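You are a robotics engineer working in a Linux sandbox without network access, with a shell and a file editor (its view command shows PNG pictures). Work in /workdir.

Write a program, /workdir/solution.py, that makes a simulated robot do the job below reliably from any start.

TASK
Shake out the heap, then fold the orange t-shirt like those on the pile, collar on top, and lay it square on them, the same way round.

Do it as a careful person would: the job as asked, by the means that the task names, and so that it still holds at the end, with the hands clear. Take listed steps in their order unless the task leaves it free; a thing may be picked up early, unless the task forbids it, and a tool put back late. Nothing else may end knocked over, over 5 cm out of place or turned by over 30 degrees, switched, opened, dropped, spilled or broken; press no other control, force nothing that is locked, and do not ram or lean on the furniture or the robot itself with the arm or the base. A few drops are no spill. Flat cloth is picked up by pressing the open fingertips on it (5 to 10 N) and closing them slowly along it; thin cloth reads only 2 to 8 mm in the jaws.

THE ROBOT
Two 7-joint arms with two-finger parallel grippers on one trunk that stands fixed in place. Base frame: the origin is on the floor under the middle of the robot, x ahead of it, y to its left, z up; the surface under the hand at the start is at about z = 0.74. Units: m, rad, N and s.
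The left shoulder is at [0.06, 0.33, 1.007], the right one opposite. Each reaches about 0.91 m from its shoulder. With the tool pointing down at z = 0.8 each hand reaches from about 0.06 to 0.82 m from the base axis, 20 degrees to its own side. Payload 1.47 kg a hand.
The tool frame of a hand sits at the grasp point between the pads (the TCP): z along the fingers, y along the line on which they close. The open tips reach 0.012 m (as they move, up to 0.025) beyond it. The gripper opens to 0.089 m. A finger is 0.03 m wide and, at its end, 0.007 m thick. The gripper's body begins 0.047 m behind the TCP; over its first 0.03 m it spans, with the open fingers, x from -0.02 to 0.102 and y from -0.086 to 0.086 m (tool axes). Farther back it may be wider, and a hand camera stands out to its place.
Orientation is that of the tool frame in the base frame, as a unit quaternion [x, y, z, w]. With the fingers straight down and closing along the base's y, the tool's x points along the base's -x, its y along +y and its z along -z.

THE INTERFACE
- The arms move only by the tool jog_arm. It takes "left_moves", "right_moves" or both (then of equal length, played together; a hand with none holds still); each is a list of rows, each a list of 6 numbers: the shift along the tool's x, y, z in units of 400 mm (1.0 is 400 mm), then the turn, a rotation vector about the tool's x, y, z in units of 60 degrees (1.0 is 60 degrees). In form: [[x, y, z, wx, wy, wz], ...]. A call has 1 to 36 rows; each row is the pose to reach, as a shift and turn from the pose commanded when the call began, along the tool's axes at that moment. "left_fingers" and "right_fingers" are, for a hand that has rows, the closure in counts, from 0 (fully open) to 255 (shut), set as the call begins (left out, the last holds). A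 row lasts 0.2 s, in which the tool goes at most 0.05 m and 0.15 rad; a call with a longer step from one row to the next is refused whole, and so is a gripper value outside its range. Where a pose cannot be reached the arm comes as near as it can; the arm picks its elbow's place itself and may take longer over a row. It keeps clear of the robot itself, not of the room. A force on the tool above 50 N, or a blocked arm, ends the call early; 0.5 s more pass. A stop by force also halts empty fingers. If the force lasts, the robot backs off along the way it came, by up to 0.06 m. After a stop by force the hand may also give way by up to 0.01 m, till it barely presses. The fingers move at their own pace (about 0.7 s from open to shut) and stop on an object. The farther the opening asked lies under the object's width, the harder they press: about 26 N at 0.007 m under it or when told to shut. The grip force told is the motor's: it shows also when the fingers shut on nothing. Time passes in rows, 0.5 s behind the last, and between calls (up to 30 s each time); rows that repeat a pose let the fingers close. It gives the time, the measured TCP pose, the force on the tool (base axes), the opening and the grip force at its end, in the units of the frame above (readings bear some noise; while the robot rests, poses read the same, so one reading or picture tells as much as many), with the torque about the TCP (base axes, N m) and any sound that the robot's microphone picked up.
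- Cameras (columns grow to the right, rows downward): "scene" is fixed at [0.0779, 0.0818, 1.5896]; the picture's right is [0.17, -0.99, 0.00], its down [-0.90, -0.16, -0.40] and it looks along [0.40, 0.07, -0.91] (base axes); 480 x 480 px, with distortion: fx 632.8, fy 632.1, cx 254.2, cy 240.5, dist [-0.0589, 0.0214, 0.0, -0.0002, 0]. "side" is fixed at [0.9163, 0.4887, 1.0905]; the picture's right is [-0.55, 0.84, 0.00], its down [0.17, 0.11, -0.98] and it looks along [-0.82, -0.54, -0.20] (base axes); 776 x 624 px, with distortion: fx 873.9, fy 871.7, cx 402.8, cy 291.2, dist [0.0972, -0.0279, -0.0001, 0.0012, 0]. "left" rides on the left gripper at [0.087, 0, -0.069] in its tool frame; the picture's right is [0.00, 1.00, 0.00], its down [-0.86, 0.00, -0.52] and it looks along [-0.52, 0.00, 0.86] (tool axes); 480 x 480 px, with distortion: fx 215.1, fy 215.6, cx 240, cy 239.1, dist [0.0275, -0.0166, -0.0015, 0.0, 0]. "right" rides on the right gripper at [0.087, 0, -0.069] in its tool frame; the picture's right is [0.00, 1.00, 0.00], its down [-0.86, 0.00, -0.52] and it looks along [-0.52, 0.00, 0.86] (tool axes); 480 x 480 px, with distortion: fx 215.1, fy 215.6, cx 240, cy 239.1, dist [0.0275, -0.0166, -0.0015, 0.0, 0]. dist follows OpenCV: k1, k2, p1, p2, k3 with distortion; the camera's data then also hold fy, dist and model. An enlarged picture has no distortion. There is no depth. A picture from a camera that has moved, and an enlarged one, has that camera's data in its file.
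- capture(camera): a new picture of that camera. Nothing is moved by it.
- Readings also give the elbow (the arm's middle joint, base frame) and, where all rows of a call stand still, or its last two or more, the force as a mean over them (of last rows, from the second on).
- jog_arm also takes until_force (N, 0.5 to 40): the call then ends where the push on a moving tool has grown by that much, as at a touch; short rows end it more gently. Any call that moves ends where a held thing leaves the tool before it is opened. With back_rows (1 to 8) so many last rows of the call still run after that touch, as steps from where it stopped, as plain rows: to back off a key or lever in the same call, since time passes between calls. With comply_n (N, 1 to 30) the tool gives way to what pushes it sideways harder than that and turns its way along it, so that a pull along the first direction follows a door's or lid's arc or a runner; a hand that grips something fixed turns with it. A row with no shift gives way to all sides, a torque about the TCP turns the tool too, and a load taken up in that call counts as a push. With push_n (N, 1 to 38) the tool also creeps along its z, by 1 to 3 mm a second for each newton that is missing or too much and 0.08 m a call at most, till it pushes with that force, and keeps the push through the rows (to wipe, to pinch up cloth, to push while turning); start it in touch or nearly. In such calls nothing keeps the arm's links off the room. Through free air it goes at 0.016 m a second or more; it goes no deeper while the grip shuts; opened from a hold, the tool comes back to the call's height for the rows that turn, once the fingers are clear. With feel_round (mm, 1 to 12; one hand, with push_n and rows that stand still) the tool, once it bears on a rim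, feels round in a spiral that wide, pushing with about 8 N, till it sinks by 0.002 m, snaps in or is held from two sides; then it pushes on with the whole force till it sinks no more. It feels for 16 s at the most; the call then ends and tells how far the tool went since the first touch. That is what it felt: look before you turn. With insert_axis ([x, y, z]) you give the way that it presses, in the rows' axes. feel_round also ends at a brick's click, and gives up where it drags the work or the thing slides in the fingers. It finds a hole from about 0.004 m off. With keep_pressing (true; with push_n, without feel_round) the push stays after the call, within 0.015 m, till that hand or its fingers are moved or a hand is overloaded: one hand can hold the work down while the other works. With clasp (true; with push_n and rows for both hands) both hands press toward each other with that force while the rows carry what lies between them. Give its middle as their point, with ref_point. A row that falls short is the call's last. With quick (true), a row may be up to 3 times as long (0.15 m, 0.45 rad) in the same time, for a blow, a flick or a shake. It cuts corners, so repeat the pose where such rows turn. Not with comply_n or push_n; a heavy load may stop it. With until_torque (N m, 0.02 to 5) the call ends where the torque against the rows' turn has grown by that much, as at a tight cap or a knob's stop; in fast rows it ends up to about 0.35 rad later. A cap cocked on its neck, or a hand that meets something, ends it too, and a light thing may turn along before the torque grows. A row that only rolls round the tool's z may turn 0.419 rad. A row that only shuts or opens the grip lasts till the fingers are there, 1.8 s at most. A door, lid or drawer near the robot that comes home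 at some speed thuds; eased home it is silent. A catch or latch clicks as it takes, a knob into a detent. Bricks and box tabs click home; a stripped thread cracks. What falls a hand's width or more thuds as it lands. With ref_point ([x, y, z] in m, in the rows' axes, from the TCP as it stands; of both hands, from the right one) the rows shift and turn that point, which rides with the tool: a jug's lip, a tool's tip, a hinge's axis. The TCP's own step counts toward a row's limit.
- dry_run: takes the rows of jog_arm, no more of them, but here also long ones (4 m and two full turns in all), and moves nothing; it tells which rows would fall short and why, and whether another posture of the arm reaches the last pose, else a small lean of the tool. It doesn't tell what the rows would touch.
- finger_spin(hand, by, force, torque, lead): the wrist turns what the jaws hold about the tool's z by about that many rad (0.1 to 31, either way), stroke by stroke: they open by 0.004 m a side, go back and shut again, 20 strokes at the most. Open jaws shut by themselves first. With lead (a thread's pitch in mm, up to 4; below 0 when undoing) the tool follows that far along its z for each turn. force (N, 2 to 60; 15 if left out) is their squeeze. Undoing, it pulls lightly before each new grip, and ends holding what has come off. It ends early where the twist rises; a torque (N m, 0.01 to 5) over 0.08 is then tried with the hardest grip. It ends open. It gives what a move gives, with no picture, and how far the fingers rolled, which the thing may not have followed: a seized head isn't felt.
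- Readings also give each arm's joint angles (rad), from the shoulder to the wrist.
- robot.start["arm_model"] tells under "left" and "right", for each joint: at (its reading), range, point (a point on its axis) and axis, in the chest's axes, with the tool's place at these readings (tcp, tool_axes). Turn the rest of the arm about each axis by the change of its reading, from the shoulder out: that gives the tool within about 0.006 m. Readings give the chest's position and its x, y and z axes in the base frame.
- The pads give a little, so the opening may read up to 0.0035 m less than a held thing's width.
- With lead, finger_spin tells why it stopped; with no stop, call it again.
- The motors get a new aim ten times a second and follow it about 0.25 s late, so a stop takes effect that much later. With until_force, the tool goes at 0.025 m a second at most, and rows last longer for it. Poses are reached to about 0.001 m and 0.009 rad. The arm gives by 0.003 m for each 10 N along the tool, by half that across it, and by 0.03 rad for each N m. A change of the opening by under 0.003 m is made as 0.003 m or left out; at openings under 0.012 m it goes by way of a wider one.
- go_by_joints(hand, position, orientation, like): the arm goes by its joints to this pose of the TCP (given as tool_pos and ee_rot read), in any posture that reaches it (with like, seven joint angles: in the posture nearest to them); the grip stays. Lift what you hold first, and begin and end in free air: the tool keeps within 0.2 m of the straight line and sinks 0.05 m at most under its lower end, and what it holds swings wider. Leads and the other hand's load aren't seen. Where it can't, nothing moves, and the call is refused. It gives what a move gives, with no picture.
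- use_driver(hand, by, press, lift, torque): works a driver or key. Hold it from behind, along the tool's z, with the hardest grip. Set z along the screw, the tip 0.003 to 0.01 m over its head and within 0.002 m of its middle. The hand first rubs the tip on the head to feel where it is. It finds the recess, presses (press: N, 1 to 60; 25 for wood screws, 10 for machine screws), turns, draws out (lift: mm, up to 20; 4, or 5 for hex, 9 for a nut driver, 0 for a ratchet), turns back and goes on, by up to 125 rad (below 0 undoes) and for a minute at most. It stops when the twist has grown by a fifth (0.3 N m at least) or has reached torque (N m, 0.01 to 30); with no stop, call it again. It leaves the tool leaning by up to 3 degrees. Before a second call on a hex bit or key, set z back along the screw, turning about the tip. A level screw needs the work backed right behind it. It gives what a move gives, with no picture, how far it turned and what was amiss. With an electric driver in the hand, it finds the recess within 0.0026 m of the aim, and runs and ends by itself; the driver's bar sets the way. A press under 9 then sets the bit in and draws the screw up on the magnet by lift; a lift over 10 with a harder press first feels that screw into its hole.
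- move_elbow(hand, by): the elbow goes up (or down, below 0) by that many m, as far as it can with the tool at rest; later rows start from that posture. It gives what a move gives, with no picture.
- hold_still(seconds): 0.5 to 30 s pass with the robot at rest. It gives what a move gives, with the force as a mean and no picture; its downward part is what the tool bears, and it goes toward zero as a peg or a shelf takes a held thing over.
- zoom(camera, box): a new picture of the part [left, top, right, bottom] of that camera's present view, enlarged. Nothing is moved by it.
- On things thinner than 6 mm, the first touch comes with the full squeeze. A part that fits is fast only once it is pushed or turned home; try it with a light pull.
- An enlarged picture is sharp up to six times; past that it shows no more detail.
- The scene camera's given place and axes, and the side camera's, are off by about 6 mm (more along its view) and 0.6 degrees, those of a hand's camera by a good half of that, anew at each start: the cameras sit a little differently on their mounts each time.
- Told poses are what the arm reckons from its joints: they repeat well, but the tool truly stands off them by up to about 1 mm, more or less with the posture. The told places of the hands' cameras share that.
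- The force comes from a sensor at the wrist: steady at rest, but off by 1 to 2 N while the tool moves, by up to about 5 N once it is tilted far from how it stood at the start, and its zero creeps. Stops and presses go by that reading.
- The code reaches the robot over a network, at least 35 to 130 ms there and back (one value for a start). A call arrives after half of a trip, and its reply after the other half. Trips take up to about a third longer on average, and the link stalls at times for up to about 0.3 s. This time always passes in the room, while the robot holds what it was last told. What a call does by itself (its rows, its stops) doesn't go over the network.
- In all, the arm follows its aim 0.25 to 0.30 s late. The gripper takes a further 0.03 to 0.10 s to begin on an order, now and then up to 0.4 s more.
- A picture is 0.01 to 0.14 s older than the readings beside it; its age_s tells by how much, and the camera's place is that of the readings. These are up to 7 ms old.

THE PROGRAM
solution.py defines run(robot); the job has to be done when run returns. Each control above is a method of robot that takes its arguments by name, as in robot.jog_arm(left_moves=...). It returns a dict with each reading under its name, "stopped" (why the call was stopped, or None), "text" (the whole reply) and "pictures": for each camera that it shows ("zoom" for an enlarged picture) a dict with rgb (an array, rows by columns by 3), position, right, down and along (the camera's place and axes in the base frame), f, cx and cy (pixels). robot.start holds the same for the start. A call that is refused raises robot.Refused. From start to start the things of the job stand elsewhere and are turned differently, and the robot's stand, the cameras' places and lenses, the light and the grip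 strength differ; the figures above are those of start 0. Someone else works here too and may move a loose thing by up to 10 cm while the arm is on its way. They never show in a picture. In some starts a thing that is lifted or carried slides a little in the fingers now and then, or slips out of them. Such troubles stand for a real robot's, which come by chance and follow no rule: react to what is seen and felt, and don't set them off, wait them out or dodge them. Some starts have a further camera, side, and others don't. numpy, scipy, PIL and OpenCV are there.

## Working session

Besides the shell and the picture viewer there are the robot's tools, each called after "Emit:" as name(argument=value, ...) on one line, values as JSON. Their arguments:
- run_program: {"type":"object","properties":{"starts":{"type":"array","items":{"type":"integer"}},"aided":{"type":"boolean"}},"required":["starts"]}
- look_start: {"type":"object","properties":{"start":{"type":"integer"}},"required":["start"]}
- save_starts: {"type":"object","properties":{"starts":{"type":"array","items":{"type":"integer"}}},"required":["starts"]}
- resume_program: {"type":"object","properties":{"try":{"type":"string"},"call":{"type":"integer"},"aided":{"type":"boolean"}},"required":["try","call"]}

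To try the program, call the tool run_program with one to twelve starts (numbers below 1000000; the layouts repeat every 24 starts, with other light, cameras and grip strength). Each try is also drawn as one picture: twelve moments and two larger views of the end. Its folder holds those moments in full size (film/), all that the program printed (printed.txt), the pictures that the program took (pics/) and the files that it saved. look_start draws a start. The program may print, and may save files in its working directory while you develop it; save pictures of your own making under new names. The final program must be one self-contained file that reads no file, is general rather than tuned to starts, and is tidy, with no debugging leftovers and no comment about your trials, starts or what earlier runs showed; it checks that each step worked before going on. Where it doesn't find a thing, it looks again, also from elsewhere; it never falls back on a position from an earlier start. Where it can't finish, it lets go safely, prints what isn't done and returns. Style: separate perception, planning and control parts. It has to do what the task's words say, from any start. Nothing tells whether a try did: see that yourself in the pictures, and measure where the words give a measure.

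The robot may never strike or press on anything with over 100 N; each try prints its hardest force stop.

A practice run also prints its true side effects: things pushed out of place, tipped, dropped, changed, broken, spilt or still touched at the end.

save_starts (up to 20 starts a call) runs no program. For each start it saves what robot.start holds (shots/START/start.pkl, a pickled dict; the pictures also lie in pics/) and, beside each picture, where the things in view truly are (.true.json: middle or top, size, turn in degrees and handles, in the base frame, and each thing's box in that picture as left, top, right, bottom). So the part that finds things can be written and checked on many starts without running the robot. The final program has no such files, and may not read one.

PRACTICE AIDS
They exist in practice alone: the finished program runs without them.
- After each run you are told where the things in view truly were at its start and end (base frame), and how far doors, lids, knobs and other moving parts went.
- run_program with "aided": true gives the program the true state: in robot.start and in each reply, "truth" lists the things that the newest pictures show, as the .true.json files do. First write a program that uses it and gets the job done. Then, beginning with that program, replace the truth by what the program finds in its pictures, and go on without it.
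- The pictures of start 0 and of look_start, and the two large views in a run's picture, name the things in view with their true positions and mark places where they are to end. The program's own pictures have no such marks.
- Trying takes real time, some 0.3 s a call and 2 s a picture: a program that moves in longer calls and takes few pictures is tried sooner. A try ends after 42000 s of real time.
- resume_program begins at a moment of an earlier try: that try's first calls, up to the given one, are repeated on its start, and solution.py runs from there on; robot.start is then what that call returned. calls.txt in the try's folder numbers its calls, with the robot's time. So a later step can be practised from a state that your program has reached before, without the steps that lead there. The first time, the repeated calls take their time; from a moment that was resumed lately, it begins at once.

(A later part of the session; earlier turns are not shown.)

View /workdir/view/m.png

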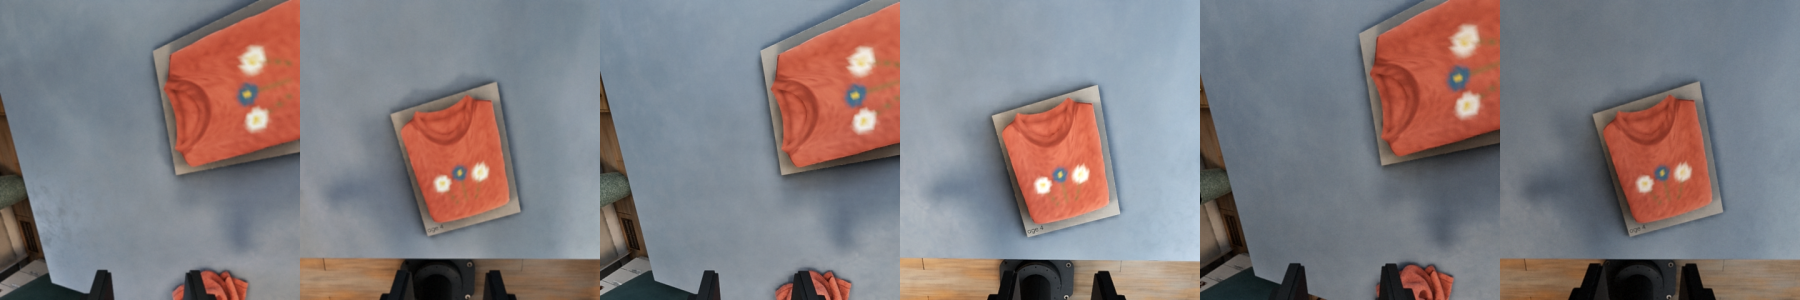

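```bash
cd /workdir; ls; wc -l dev/main.py solution.py; diff dev/main.py solution.py | head -400
```

```text
__pycache__
dev
mk.sh
mk2.sh
pics
runs
shots
solution.py
start0
view
  1142 dev/main.py
  1106 solution.py
  2248 total
40d39
< MOST_FAILURES = 6       # in a row
78,80d76
<     def bears(self, place):
<         return place[0] > self.near + 0.04 and place[1] < self.left - 0.04
< 
109,126d104
< def colour_cast(picture):
<     """A hand camera's gain for each colour, from the hand's white housing at the foot of a whole picture."""
<     rows, cols = picture["rgb"].shape[:2]
<     white = np.median(picture["rgb"][-rows // 16:, 3 * cols // 8:5 * cols // 8], axis=(0, 1)) + 1
<     return np.clip(white / white.mean(), 0.85, 1.15)
< 
< 
< def balanced(picture, cast):
<     """The picture without the cast. Highlights are saturated whatever the gain, and stay so."""
<     colours = [np.interp(picture["rgb"][..., k], (0, 190 * gain, 255), (0, 190, 255)) for k, gain in enumerate(cast)]
<     return {**picture, "rgb": np.dstack(colours)}
< 
< 
< def hue(rgb):
<     """From red, 0, to yellow, 1."""
<     return (rgb[..., 1] - rgb[..., 2]) / np.maximum(rgb[..., 0] - rgb[..., 2], 1)
< 
< 
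131c109
<         self.eye, self.low, self.cell = picture["position"], np.array(low, float), cell
---
>         self.eye, self.low, self.cell, self.height = picture["position"], np.array(low, float), cell, height
161,165c139,140
<     def cloth(self, table, faint):
<         """Where the view shows orange cloth. Sunlight bleaches it, and the floor is nearly as red.
< 
<         With faint, nearly white highlights count too; that won't do by the pile's board, which is as warm.
<         """
---
>     def cloth(self, table):
>         """Where the view shows orange cloth. Sunlight bleaches it, and the floor is nearly as red."""
168,172c143,144
<         sure = on_table & (red > 0.1)
<         if not sure.any():
<             return sure
<         shaded = sure & (r < 245)
<         typical = np.median(red[shaded]) if shaded.sum() > 100 else 0.25
---
>         sure = on_table & (red > 0.1) & (r < 245)
>         typical = np.median(red[sure]) if sure.sum() > 100 else 0.25
175,182c147,154
<         least = tint + np.interp(r, (200, 240, 250, 253), (65, 45, 32, 9))
<         bleached = (r > 200) & (r - b > np.maximum(least, 0.0 if faint else 0.52 * np.median((r - b)[sure])))
<         unlike_floor = (red > 0.6 * typical) & (hue(self.rgb) < np.clip(np.median(hue(self.rgb[sure])) + 0.07, 0.29, 0.37))
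<         return np.where(on_table, (red > 0.5 * typical) | bleached, self.seen & unlike_floor) & ~self.hidden
< 
<     def blobs(self, table, faint=False):
<         """The filled patches of orange cloth, largest first."""
<         cloth = ndimage.binary_opening(self.cloth(table, faint), iterations=2)
---
>         faintest = 32 if self.height > 0.02 else 9      # the pile's board is faintly warm too
>         bleached = r - b > tint + np.interp(r, (200, 240, 250, 253), (65, 45, 32, faintest))
>         unlike_floor = self.seen & (red > 0.6 * typical) & (r - g > 2.4 * (g - b))
>         return np.where(on_table, (red > 0.5 * typical) | (r > 200) & bleached, unlike_floor) & ~self.hidden
> 
>     def blobs(self, table, least=0.008):
>         """The filled patches of cloth of at least that area, largest first."""
>         cloth = ndimage.binary_opening(self.cloth(table), iterations=2)
186,187c158
<         masks = [labels == k + 1 for k in np.argsort(-sizes) if sizes[k] >= 0.008]
<         return [Blob(self, mask) for mask in masks if hue(self.rgb[mask].mean(0)) < 0.58]
---
>         return [Blob(self, labels == k + 1) for k in np.argsort(-sizes) if sizes[k] >= least]
228,230c199,201
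<     grey = (g - b < 0.025 * total) & (total > 0.35 * np.median(total[view.seen]))
<     cloth = (view.redness() > 0.1) & (r - g > 2.2 * (g - b))
<     score = np.where(grey, 1.0, -1.0) * (view.seen & ~cloth)
---
>     grey = ((g - b) / total < 0.018) & (total > 0.35 * np.median(total[view.seen]))
>     not_cloth = r - g < 2.2 * (g - b) + 20
>     score = np.where(grey, 1.0, -1.0) * (view.seen & not_cloth)
624c595
<     """A place for the pile that leaves room for the shirt and from which it can be pushed back; else its own."""
---
>     """A place for the pile that leaves room for the shirt in front of the robot: its own, if that does."""
626,627c597
<     goal = pile._replace(centre=pile.centre - (excess + 0.04) * Y)
<     return goal if excess > 0 and in_reach("right", reaching("right", push_path(goal, pile)(0, 0.02), level=True)) else pile
---
>     return pile._replace(centre=pile.centre - (excess + 0.04) * Y) if excess > 0 else pile
677d646
<         self.casts = {}
826,828c795
<         """A camera's first picture has to be a whole one: it tells the colour cast."""
<         picture = self.robot.zoom(camera=hand, box=list(box))["pictures"]["zoom"]
<         return balanced(picture, self.casts.setdefault(hand, colour_cast(picture)))
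---
>         return self.robot.zoom(camera=hand, box=list(box))["pictures"]["zoom"]
890,891c857,858
<             table = self.table or find_table(view)
<             blobs = [blob for blob in view.blobs(table) if table.bears(blob.centre)][:2]
---
>             self.table = self.table or find_table(view)
>             blobs = view.blobs(self.table)[:2]
893d859
<                 self.table = table
896c862
<         raise Trouble("the shirt and the pile are not both to be seen on the table")
---
>         raise Trouble("the shirt and the pile are not both to be seen")
930c896
<             blobs = view.blobs(self.table, faint=True)
---
>             blobs = view.blobs(self.table)
1128d1093
<         failures = 0
1130,1131c1095
<             too_late = self.stage == Stage.UNTIDY and steps_left < MOST_STEPS / 2
<             if self.stage == Stage.DONE or too_late or failures == MOST_FAILURES:
---
>             if self.stage == Stage.DONE or self.stage == Stage.UNTIDY and steps_left < MOST_STEPS / 2:
1133c1097
<             failures = 0 if self.tried(self.step) else failures + 1
---
>             self.tried(self.step)
```

```bash
cd /workdir; sed -n 1,420p dev/main.py
```

```text
"""Shake out a crumpled t-shirt, fold it like those on the pile and lay it on them.

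The shirt is shaken out by its cuffs and then by its hem, and laid flat, face up, collar far.
Each side is folded under. The strip is picked up across its middle, laid down doubled on the
pile and squared up. Laying it takes both hands, so the pile's board is slid within their reach
and back again.

A pose is [x, y, z, yaw, lean x, lean y]: the fingertips, the heading of the hand's camera side,
and the angle by which the fingers swing from straight down towards x and y.
"""
import enum
import itertools
import math
from contextlib import suppress
from typing import NamedTuple

import cv2
import numpy as np
from scipy import ndimage
from scipy.spatial.transform import Rotation

HANDS = ("left", "right")
SIDE = {"left": 1, "right": -1}
OTHER = {"left": "right", "right": "left"}
SHOULDER = {hand: np.array([0.06, 0.33 * SIDE[hand], 1.007]) for hand in HANDS}
X, Y = np.eye(2)
TABLE_Z = 0.74
TIP = 0.024             # the shut fingertips beyond the TCP
OPEN = 0.089
BOARD_RIM = 0.0205      # the board round the shirts of the pile
VIEW_HEIGHT = 0.48
NARROWER = 0.012        # the strip against the pile: the side folds ease out when it is doubled
HALF_SPAN = 0.025       # each hand from the strip's middle line, where it holds the side folded under
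HALF_TILT = 0.4         # keeps the two wrists apart there
HALF_OPEN = 0.052
FIRST_DRAG = 0.03
SWING = 0.24            # how far the hands swing the hanging shirt out before they lay it
MOST_NUDGES = 3
MOST_STEPS = 34
MOST_FAILURES = 6       # in a row


class Trouble(Exception):
    """A step did not work."""


# ---------------------------------------------------------------- geometry

def unit(angle):
    return np.array([math.cos(angle), math.sin(angle)])


def perp(vector):
    return np.array([-vector[1], vector[0]])


def heading(vector):
    return math.atan2(vector[1], vector[0])


def wrap(angle):
    return (angle + math.pi) % (2 * math.pi) - math.pi


def norm(vector):
    return float(np.linalg.norm(vector))


def turn(vector):
    return Rotation.from_rotvec(vector).as_matrix()


class Table(NamedTuple):
    """The x of the near edge and the y of the left edge."""
    near: float
    left: float

    def bears(self, place):
        return place[0] > self.near + 0.04 and place[1] < self.left - 0.04


class Box(NamedTuple):
    """A level rectangle: its middle, the heading of its length, and its size."""
    centre: np.ndarray
    angle: float
    length: float = 0.0
    width: float = 0.0

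    def at(self, along, across):
        return self.centre + along * unit(self.angle) + across * perp(unit(self.angle))

    def local(self, points):
        return (points - self.centre) @ np.column_stack([unit(self.angle), perp(unit(self.angle))])

    def corners(self, rim=0.0):
        return np.array([self.at(a * (self.length / 2 + rim), b * (self.width / 2 + rim))
                         for a in (1, -1) for b in (1, -1)])


def box_round(points, angle):
    frame = Box(np.zeros(2), angle)
    local = frame.local(points)
    low, high = local.min(0), local.max(0)
    return Box(frame.at(*(low + high) / 2), angle, *(high - low))


# ---------------------------------------------------------------- perception

def colour_cast(picture):
    """A hand camera's gain for each colour, from the hand's white housing at the foot of a whole picture."""
    rows, cols = picture["rgb"].shape[:2]
    white = np.median(picture["rgb"][-rows // 16:, 3 * cols // 8:5 * cols // 8], axis=(0, 1)) + 1
    return np.clip(white / white.mean(), 0.85, 1.15)


def balanced(picture, cast):
    """The picture without the cast. Highlights are saturated whatever the gain, and stay so."""
    colours = [np.interp(picture["rgb"][..., k], (0, 190 * gain, 255), (0, 190, 255)) for k, gain in enumerate(cast)]
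    return {**picture, "rgb": np.dstack(colours)}


def hue(rgb):
    """From red, 0, to yellow, 1."""
    return (rgb[..., 1] - rgb[..., 2]) / np.maximum(rgb[..., 0] - rgb[..., 2], 1)


class TopView:
    """A picture redrawn from straight above on a level plane; rows run along x, columns along y."""

    def __init__(self, picture, low, high, height, cell=0.001):
        self.eye, self.low, self.cell = picture["position"], np.array(low, float), cell
        self.x, self.y = np.meshgrid(*(np.arange(a, b, cell) for a, b in zip(low, high)), indexing="ij")
        rays = np.dstack([self.x, self.y, np.full(self.x.shape, TABLE_Z + height)]) - self.eye
        depth = np.maximum(rays @ picture["along"], 1e-3)
        col = (rays @ picture["right"] / depth * picture["f"] + picture["cx"]).astype("f4")
        row = (rays @ picture["down"] / depth * picture["f"] + picture["cy"]).astype("f4")
        rows, cols = picture["rgb"].shape[:2]
        self.seen = (col > 0) & (col < cols - 1) & (row > 0) & (row < rows - 1)
        self.hidden = np.zeros_like(self.seen)
        smooth = cv2.GaussianBlur(picture["rgb"].astype("f4"), (0, 0), 0.8)
        self.rgb = cv2.remap(smooth, col, row, cv2.INTER_LINEAR)

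    def hide(self, outline, height, rim):
        """Leaves out a thing that stands on the table with that outline and height."""
        top = self.eye[:2] + (outline - self.eye[:2]) / (1 - height / (self.eye[2] - TABLE_Z))
        cells = ((np.vstack([outline, top]) - self.low) / self.cell).round().astype("i4")
        covered = cv2.fillConvexPoly(np.zeros(self.seen.shape, "u1"), cv2.convexHull(cells[:, [1, 0]].copy()), 1)
        if covered.any():
            self.hidden |= ndimage.distance_transform_edt(covered == 0) * self.cell < rim

    def redness(self):
        return (self.rgb[..., 0] - self.rgb[..., 1]) / (self.rgb.sum(2) + 10)

    def on(self, table):
        return self.seen & (self.x > table.near + 0.012) & (self.y < table.left - 0.018)

    def orange_area(self, table):
        """How much of the table is plainly covered by cloth, but for what is left out."""
        return (self.on(table) & ~self.hidden & (self.redness() > 0.14) & (self.rgb[..., 0] > 70)).sum() * self.cell ** 2

    def cloth(self, table, faint):
        """Where the view shows orange cloth. Sunlight bleaches it, and the floor is nearly as red.

        With faint, nearly white highlights count too; that won't do by the pile's board, which is as warm.
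        """
        r, g, b = self.rgb.transpose(2, 0, 1)
        red, on_table = self.redness(), self.on(table)
        sure = on_table & (red > 0.1)
        if not sure.any():
            return sure
        shaded = sure & (r < 245)
        typical = np.median(red[shaded]) if shaded.sum() > 100 else 0.25
        bare = on_table & (r > 200) & (r - b < 32)
        tint = max(0.0, np.median((r - b)[bare])) if bare.sum() > 0.05 * on_table.sum() else 0.0
        least = tint + np.interp(r, (200, 240, 250, 253), (65, 45, 32, 9))
        bleached = (r > 200) & (r - b > np.maximum(least, 0.0 if faint else 0.52 * np.median((r - b)[sure])))
        unlike_floor = (red > 0.6 * typical) & (hue(self.rgb) < np.clip(np.median(hue(self.rgb[sure])) + 0.07, 0.29, 0.37))
        return np.where(on_table, (red > 0.5 * typical) | bleached, self.seen & unlike_floor) & ~self.hidden

    def blobs(self, table, faint=False):
        """The filled patches of orange cloth, largest first."""
        cloth = ndimage.binary_opening(self.cloth(table, faint), iterations=2)
        cloth = ndimage.binary_closing(cloth, iterations=max(1, round(0.004 / self.cell)))
        labels, count = ndimage.label(ndimage.binary_fill_holes(cloth))
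        sizes = np.bincount(labels.ravel(), minlength=count + 1)[1:] * self.cell ** 2
        masks = [labels == k + 1 for k in np.argsort(-sizes) if sizes[k] >= 0.008]
        return [Blob(self, mask) for mask in masks if hue(self.rgb[mask].mean(0)) < 0.58]


class Blob:
    """One patch of cloth: its points, its area, the area of its print and its outline, anticlockwise."""

    def __init__(self, view, mask):
        self.points = np.column_stack([view.x[mask], view.y[mask]])
        self.centre = self.points.mean(0)
        self.area = len(self.points) * view.cell ** 2
        self.printed = (mask & (view.redness() < 0.05)).sum() * view.cell ** 2
        contours = cv2.findContours(mask.astype("u1"), cv2.RETR_EXTERNAL, cv2.CHAIN_APPROX_NONE)[0]
        self.outline = view.low + max(contours, key=len)[:, 0, ::-1] * view.cell

    def farthest(self, direction):
        return self.outline[(self.outline @ direction).argmax()]


def top_view(picture, place, height=0.005, cell=0.001):
    return TopView(picture, place - 0.35, place + 0.35, height, cell)


def camera_error(straight, sideways):
    """How far a camera misplaces things at yaw 0, from one place seen so and a quarter turn clockwise."""
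    difference = straight - sideways
    return (difference - perp(difference)) / 2


def overview(pictures):
    """One wide top view, each half from the hand camera on that side."""
    left, view = (TopView(pictures[hand], (0.12, -1.0), (0.95, 0.75), 0.0, 0.003) for hand in HANDS)
    use = left.seen & ((view.y > 0.1) | ~view.seen)
    view.rgb[use] = left.rgb[use]
    view.seen |= use
    return view


def find_table(view):
    """The near left corner that best parts the grey top from the brown floor."""
    r, g, b = view.rgb.transpose(2, 0, 1)
    total = r + g + b + 10
    grey = (g - b < 0.025 * total) & (total > 0.35 * np.median(total[view.seen]))
    cloth = (view.redness() > 0.1) & (r - g > 2.2 * (g - b))
    score = np.where(grey, 1.0, -1.0) * (view.seen & ~cloth)
    inside = score[::-1].cumsum(0)[::-1].cumsum(1)
    corner = np.unravel_index(inside.argmax(), inside.shape)
    return Table(view.x[corner], view.y[corner])


def side_line(blob, box, side, start=-0.3, end=0.3):
    """Slope and offset, in the box's frame, of one long side between two parts of its length."""
    along, across = box.local(blob.outline).T
    stations = np.linspace(start, end, 25) * box.length
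    near = abs(along - stations[:, None]) < 0.003
    edge = side * np.where(near, side * across, -np.inf).max(1)
    weight = np.ones(len(edge))
    for _ in range(4):
        line = np.polyfit(stations, edge, 1, w=weight)
        weight = 1 / np.hypot(1, (edge - np.polyval(line, stations)) / 0.004)
    return line


def squared_box(blob, angle, part=0.3):
    """The box between the blob's long sides, which run at about that angle; its corners don't count."""
    for _ in range(2):
        box = box_round(blob.outline, angle)
        angle += np.mean([side_line(blob, box, side)[0] for side in (1, -1)])
    box = box_round(blob.outline, wrap(angle))
    left, right = (side_line(blob, box, side, -part, part)[1] for side in (1, -1))
    along, across = box.local(blob.outline).T
    middle, width = (left + right) / 2, abs(left - right)
    inner = along[abs(across - middle) <= max(0.37 * width, abs(across - middle).min())]
    return Box(box.at((inner.min() + inner.max()) / 2, middle), box.angle, np.ptp(inner), width)


def folded_side(blob, side, angle):
    """The flat box along one side that is folded under, level with the cloth; None if it is untidy."""
    box = box_round(blob.outline, angle)
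    box = box_round(blob.outline, angle + side_line(blob, box, side, -0.4, 0.35)[0])
    offset = side_line(blob, box, side, -0.4, 0.35)[1]
    tidy = box.width / 2 - side * offset < 0.035 and abs(box.angle) < 0.35
    return box._replace(centre=box.at(0, offset), width=0.0) if tidy else None


def first_fold(blob, width):
    """The box from the collar's middle to the left side, if that is folded under to suit a strip of that width."""
    edge = folded_side(blob, 1, 0.0)
    if edge is None:
        return None
    half = -edge.local(collar_point(blob, edge.angle))[1]
    return edge._replace(centre=edge.at(0, -half / 2), width=half) if abs(half - width / 2) < 0.024 else None


def folded_strip(blob, width):
    """The shirt with both sides folded under, if it is about that wide and has its collar in the middle."""
    strip = squared_box(blob, 0.0, 0.2)
    tidy = all(folded_side(blob, side, strip.angle) for side in (1, -1))
    centred = abs(strip.local(collar_point(blob, strip.angle))[1]) < 0.024
    return strip if tidy and centred and abs(strip.width - width) < 0.022 else None


def jutting(blob, pile):
    """The places, in the pile's frame, where cloth juts out farthest over the pile's sides."""
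    local = pile.local(blob.outline)
    places = [local[out > out.max() - 0.003].mean(0) for out in (local[:, 1], -local[:, 1])]
    return [place for place in places if 0.004 < abs(place[1]) - pile.width / 2 < 0.05]


def lies_neatly(blob, pile):
    """Whether the shirt on the pile keeps to the pile's edges and has its collar in the middle."""
    local, size = pile.local(blob.outline), np.array([pile.length, pile.width])
    flush = (abs(local).max(0) < size / 2 + 0.032).all() and (np.ptp(local, axis=0) < size + 0.04).all()
    return flush and abs(pile.local(collar_point(blob, pile.angle))[1]) < 0.2 * pile.width


def folded_box(blob):
    """The box of a folded shirt, headed to its collar: the sloping shoulders leave that end emptier."""
    boxes = [box_round(blob.outline, angle) for angle in np.arange(0, math.pi, 0.02)]
    tightest = min((box for box in boxes if box.length >= box.width), key=lambda box: box.length * box.width)
    box = squared_box(blob, tightest.angle)
    along = box.local(blob.points)[:, 0] / box.length
    return box._replace(angle=wrap(box.angle + math.pi)) if (along > 0.43).sum() > (along < -0.43).sum() else box


def squareness(blob):
    size = cv2.minAreaRect(blob.outline.astype("f4"))[1]
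    return blob.area / (size[0] * size[1])


def corner_at(blob, place):
    """The outline's point at that place, and the heading of the edge that leaves it clockwise."""
    start = np.linalg.norm(blob.outline - place, axis=1).argmin()
    edge = np.roll(blob.outline, -start - 1, axis=0)[::-1][4:35]
    return blob.outline[start], heading(edge[15:].mean(0) - edge[:15].mean(0))


def loose_ends(blob, table, held):
    """The two corners on the table that lie farthest apart, other than the two that were last held."""
    line = blob.outline[::3]
    chord = np.linalg.norm(np.roll(line, 8, axis=0) - np.roll(line, -8, axis=0), axis=1)
    fresh = np.ones(len(line), bool)
    for place in held:
        fresh &= (np.linalg.norm(line - place, axis=1) > 0.1) & (chord < 0.043)
    on_table = (line[:, 0] > table.near + 0.01) & (line[:, 1] < table.left - 0.01)
    apart = np.linalg.norm(line[:, None] - line, axis=2) * (on_table[:, None] & on_table)
    apart *= np.where(fresh[:, None] | fresh, 1.0, 0.1)
    return [corner_at(blob, line[k]) for k in np.unravel_index(apart.argmax(), apart.shape)]


def cuffs(blob, body):
    return [corner_at(blob, blob.farthest(unit(body.angle + side * 1.3))) for side in (1, -1)]


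def find_hem(blob, facing):
    """The hem on that side of the cloth, as a flat box headed into the shirt; None if it isn't laid bare."""
    for _ in range(2):
        first, second = (blob.farthest(facing + 0.8 * side * perp(facing)) for side in (1, -1))
        facing = perp(second - first) / max(norm(second - first), 1e-6)
    hem = Box((first + second) / 2, heading(-facing), 0.0, norm(second - first))
    along, across = hem.local(blob.outline).T
    edge = (abs(across) < hem.width / 2 - 0.03) & (along < 0.08)
    sides = (along > 0.03) & (along < 0.055)
    straight = edge.any() and abs(along[edge]).max() < 0.03
    square = sides.any() and abs(abs(across[sides]) - hem.width / 2).max() < 0.05
    return hem if 0.25 < hem.width < 0.36 and straight and square else None


def collar_point(blob, angle):
    """Midway between the collar's two tips, which end the cloth in about that direction."""
    pairs = [[blob.farthest(unit(angle + tilt + side)) for side in (0.12, -0.12)] for tilt in np.arange(-0.2, 0.21, 0.05)]
    pairs = [pair for pair in pairs if 0.07 < norm(pair[0] - pair[1]) < 0.13] or pairs
    return max((np.mean(pair, axis=0) for pair in pairs), key=lambda middle: middle @ unit(angle))


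def flat_shirt(blob):
    """The body of a shirt that lies flat with its collar far; None if it lies otherwise."""
    hem = find_hem(blob, -X)
    if hem is None:
        return None
    collar = collar_point(blob, hem.angle)
    body = Box((hem.centre + collar) / 2, heading(collar - hem.centre), norm(collar - hem.centre), hem.width)
    waist = np.mean([np.polyval(side_line(blob, body, side, -0.4, -0.05), -body.length / 4) for side in (1, -1)])
    body = body._replace(centre=body.at(0, waist / 1.5), angle=body.angle - waist / (0.75 * body.length))
    along, across = body.local(blob.outline).T
    shoulders = across[abs(along - 0.27 * body.length) < 0.02]
    spread = len(shoulders) and min(shoulders.max(), -shoulders.min()) > 0.44 * body.width
    return body if spread and body.length > 1.1 * body.width else None


# ---------------------------------------------------------------- planning: the arms

def pose(xy, height, yaw, lean=(0, 0)):
    return np.array([xy[0], xy[1], TABLE_Z + height, yaw, lean[0], lean[1]], float)


def shifted(p, by=(0, 0), up=0.0):
    return p + [by[0], by[1], up, 0, 0, 0]


def tool_axes(p):
    return turn([p[5], -p[4], 0]) @ turn([0, 0, p[3]]) @ np.diag([1.0, -1.0, -1.0])


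def tcp(p):
    return p[:3] - TIP * tool_axes(p)[:, 2]


def wrist(hand, p):
    """The wrist's centre, from the shoulder."""
    fingers = tool_axes(p)[:, 2]
    flange = p[:3] - (0.247 + TIP) * fingers - SHOULDER[hand]
    outward = flange - (flange @ fingers) * fingers
    return flange - 0.076 * outward / max(norm(outward), 1e-6)


def in_reach(hand, p):
    return norm(wrist(hand, p)) <= 0.632


def span(hand, xy):
    return norm(xy - SHOULDER[hand][:2])


def reaching(hand, p, level=False):
    """The pose with the least added lean that the arm reaches; level keeps both fingertips equally high."""
    limit = 0.622 if level else 0.63
    if norm(wrist(hand, p)) <= limit:
        return p
    out = p[:2] - SHOULDER[hand][:2]
    way = unit(p[3]) * np.sign(unit(p[3]) @ out) if level else out / norm(out)
    leans = np.arange(0, 0.91 if p[2] < TABLE_Z + 0.12 else 1.31, 0.1)
    spans = np.minimum.accumulate([norm(wrist(hand, p + [0, 0, 0, 0, *way * k])) for k in leans])
    lean = np.interp(-limit, -spans, leans) if spans[-1] < limit else leans[spans.argmin()]
    return p + [0, 0, 0, 0, *way * lean]
```

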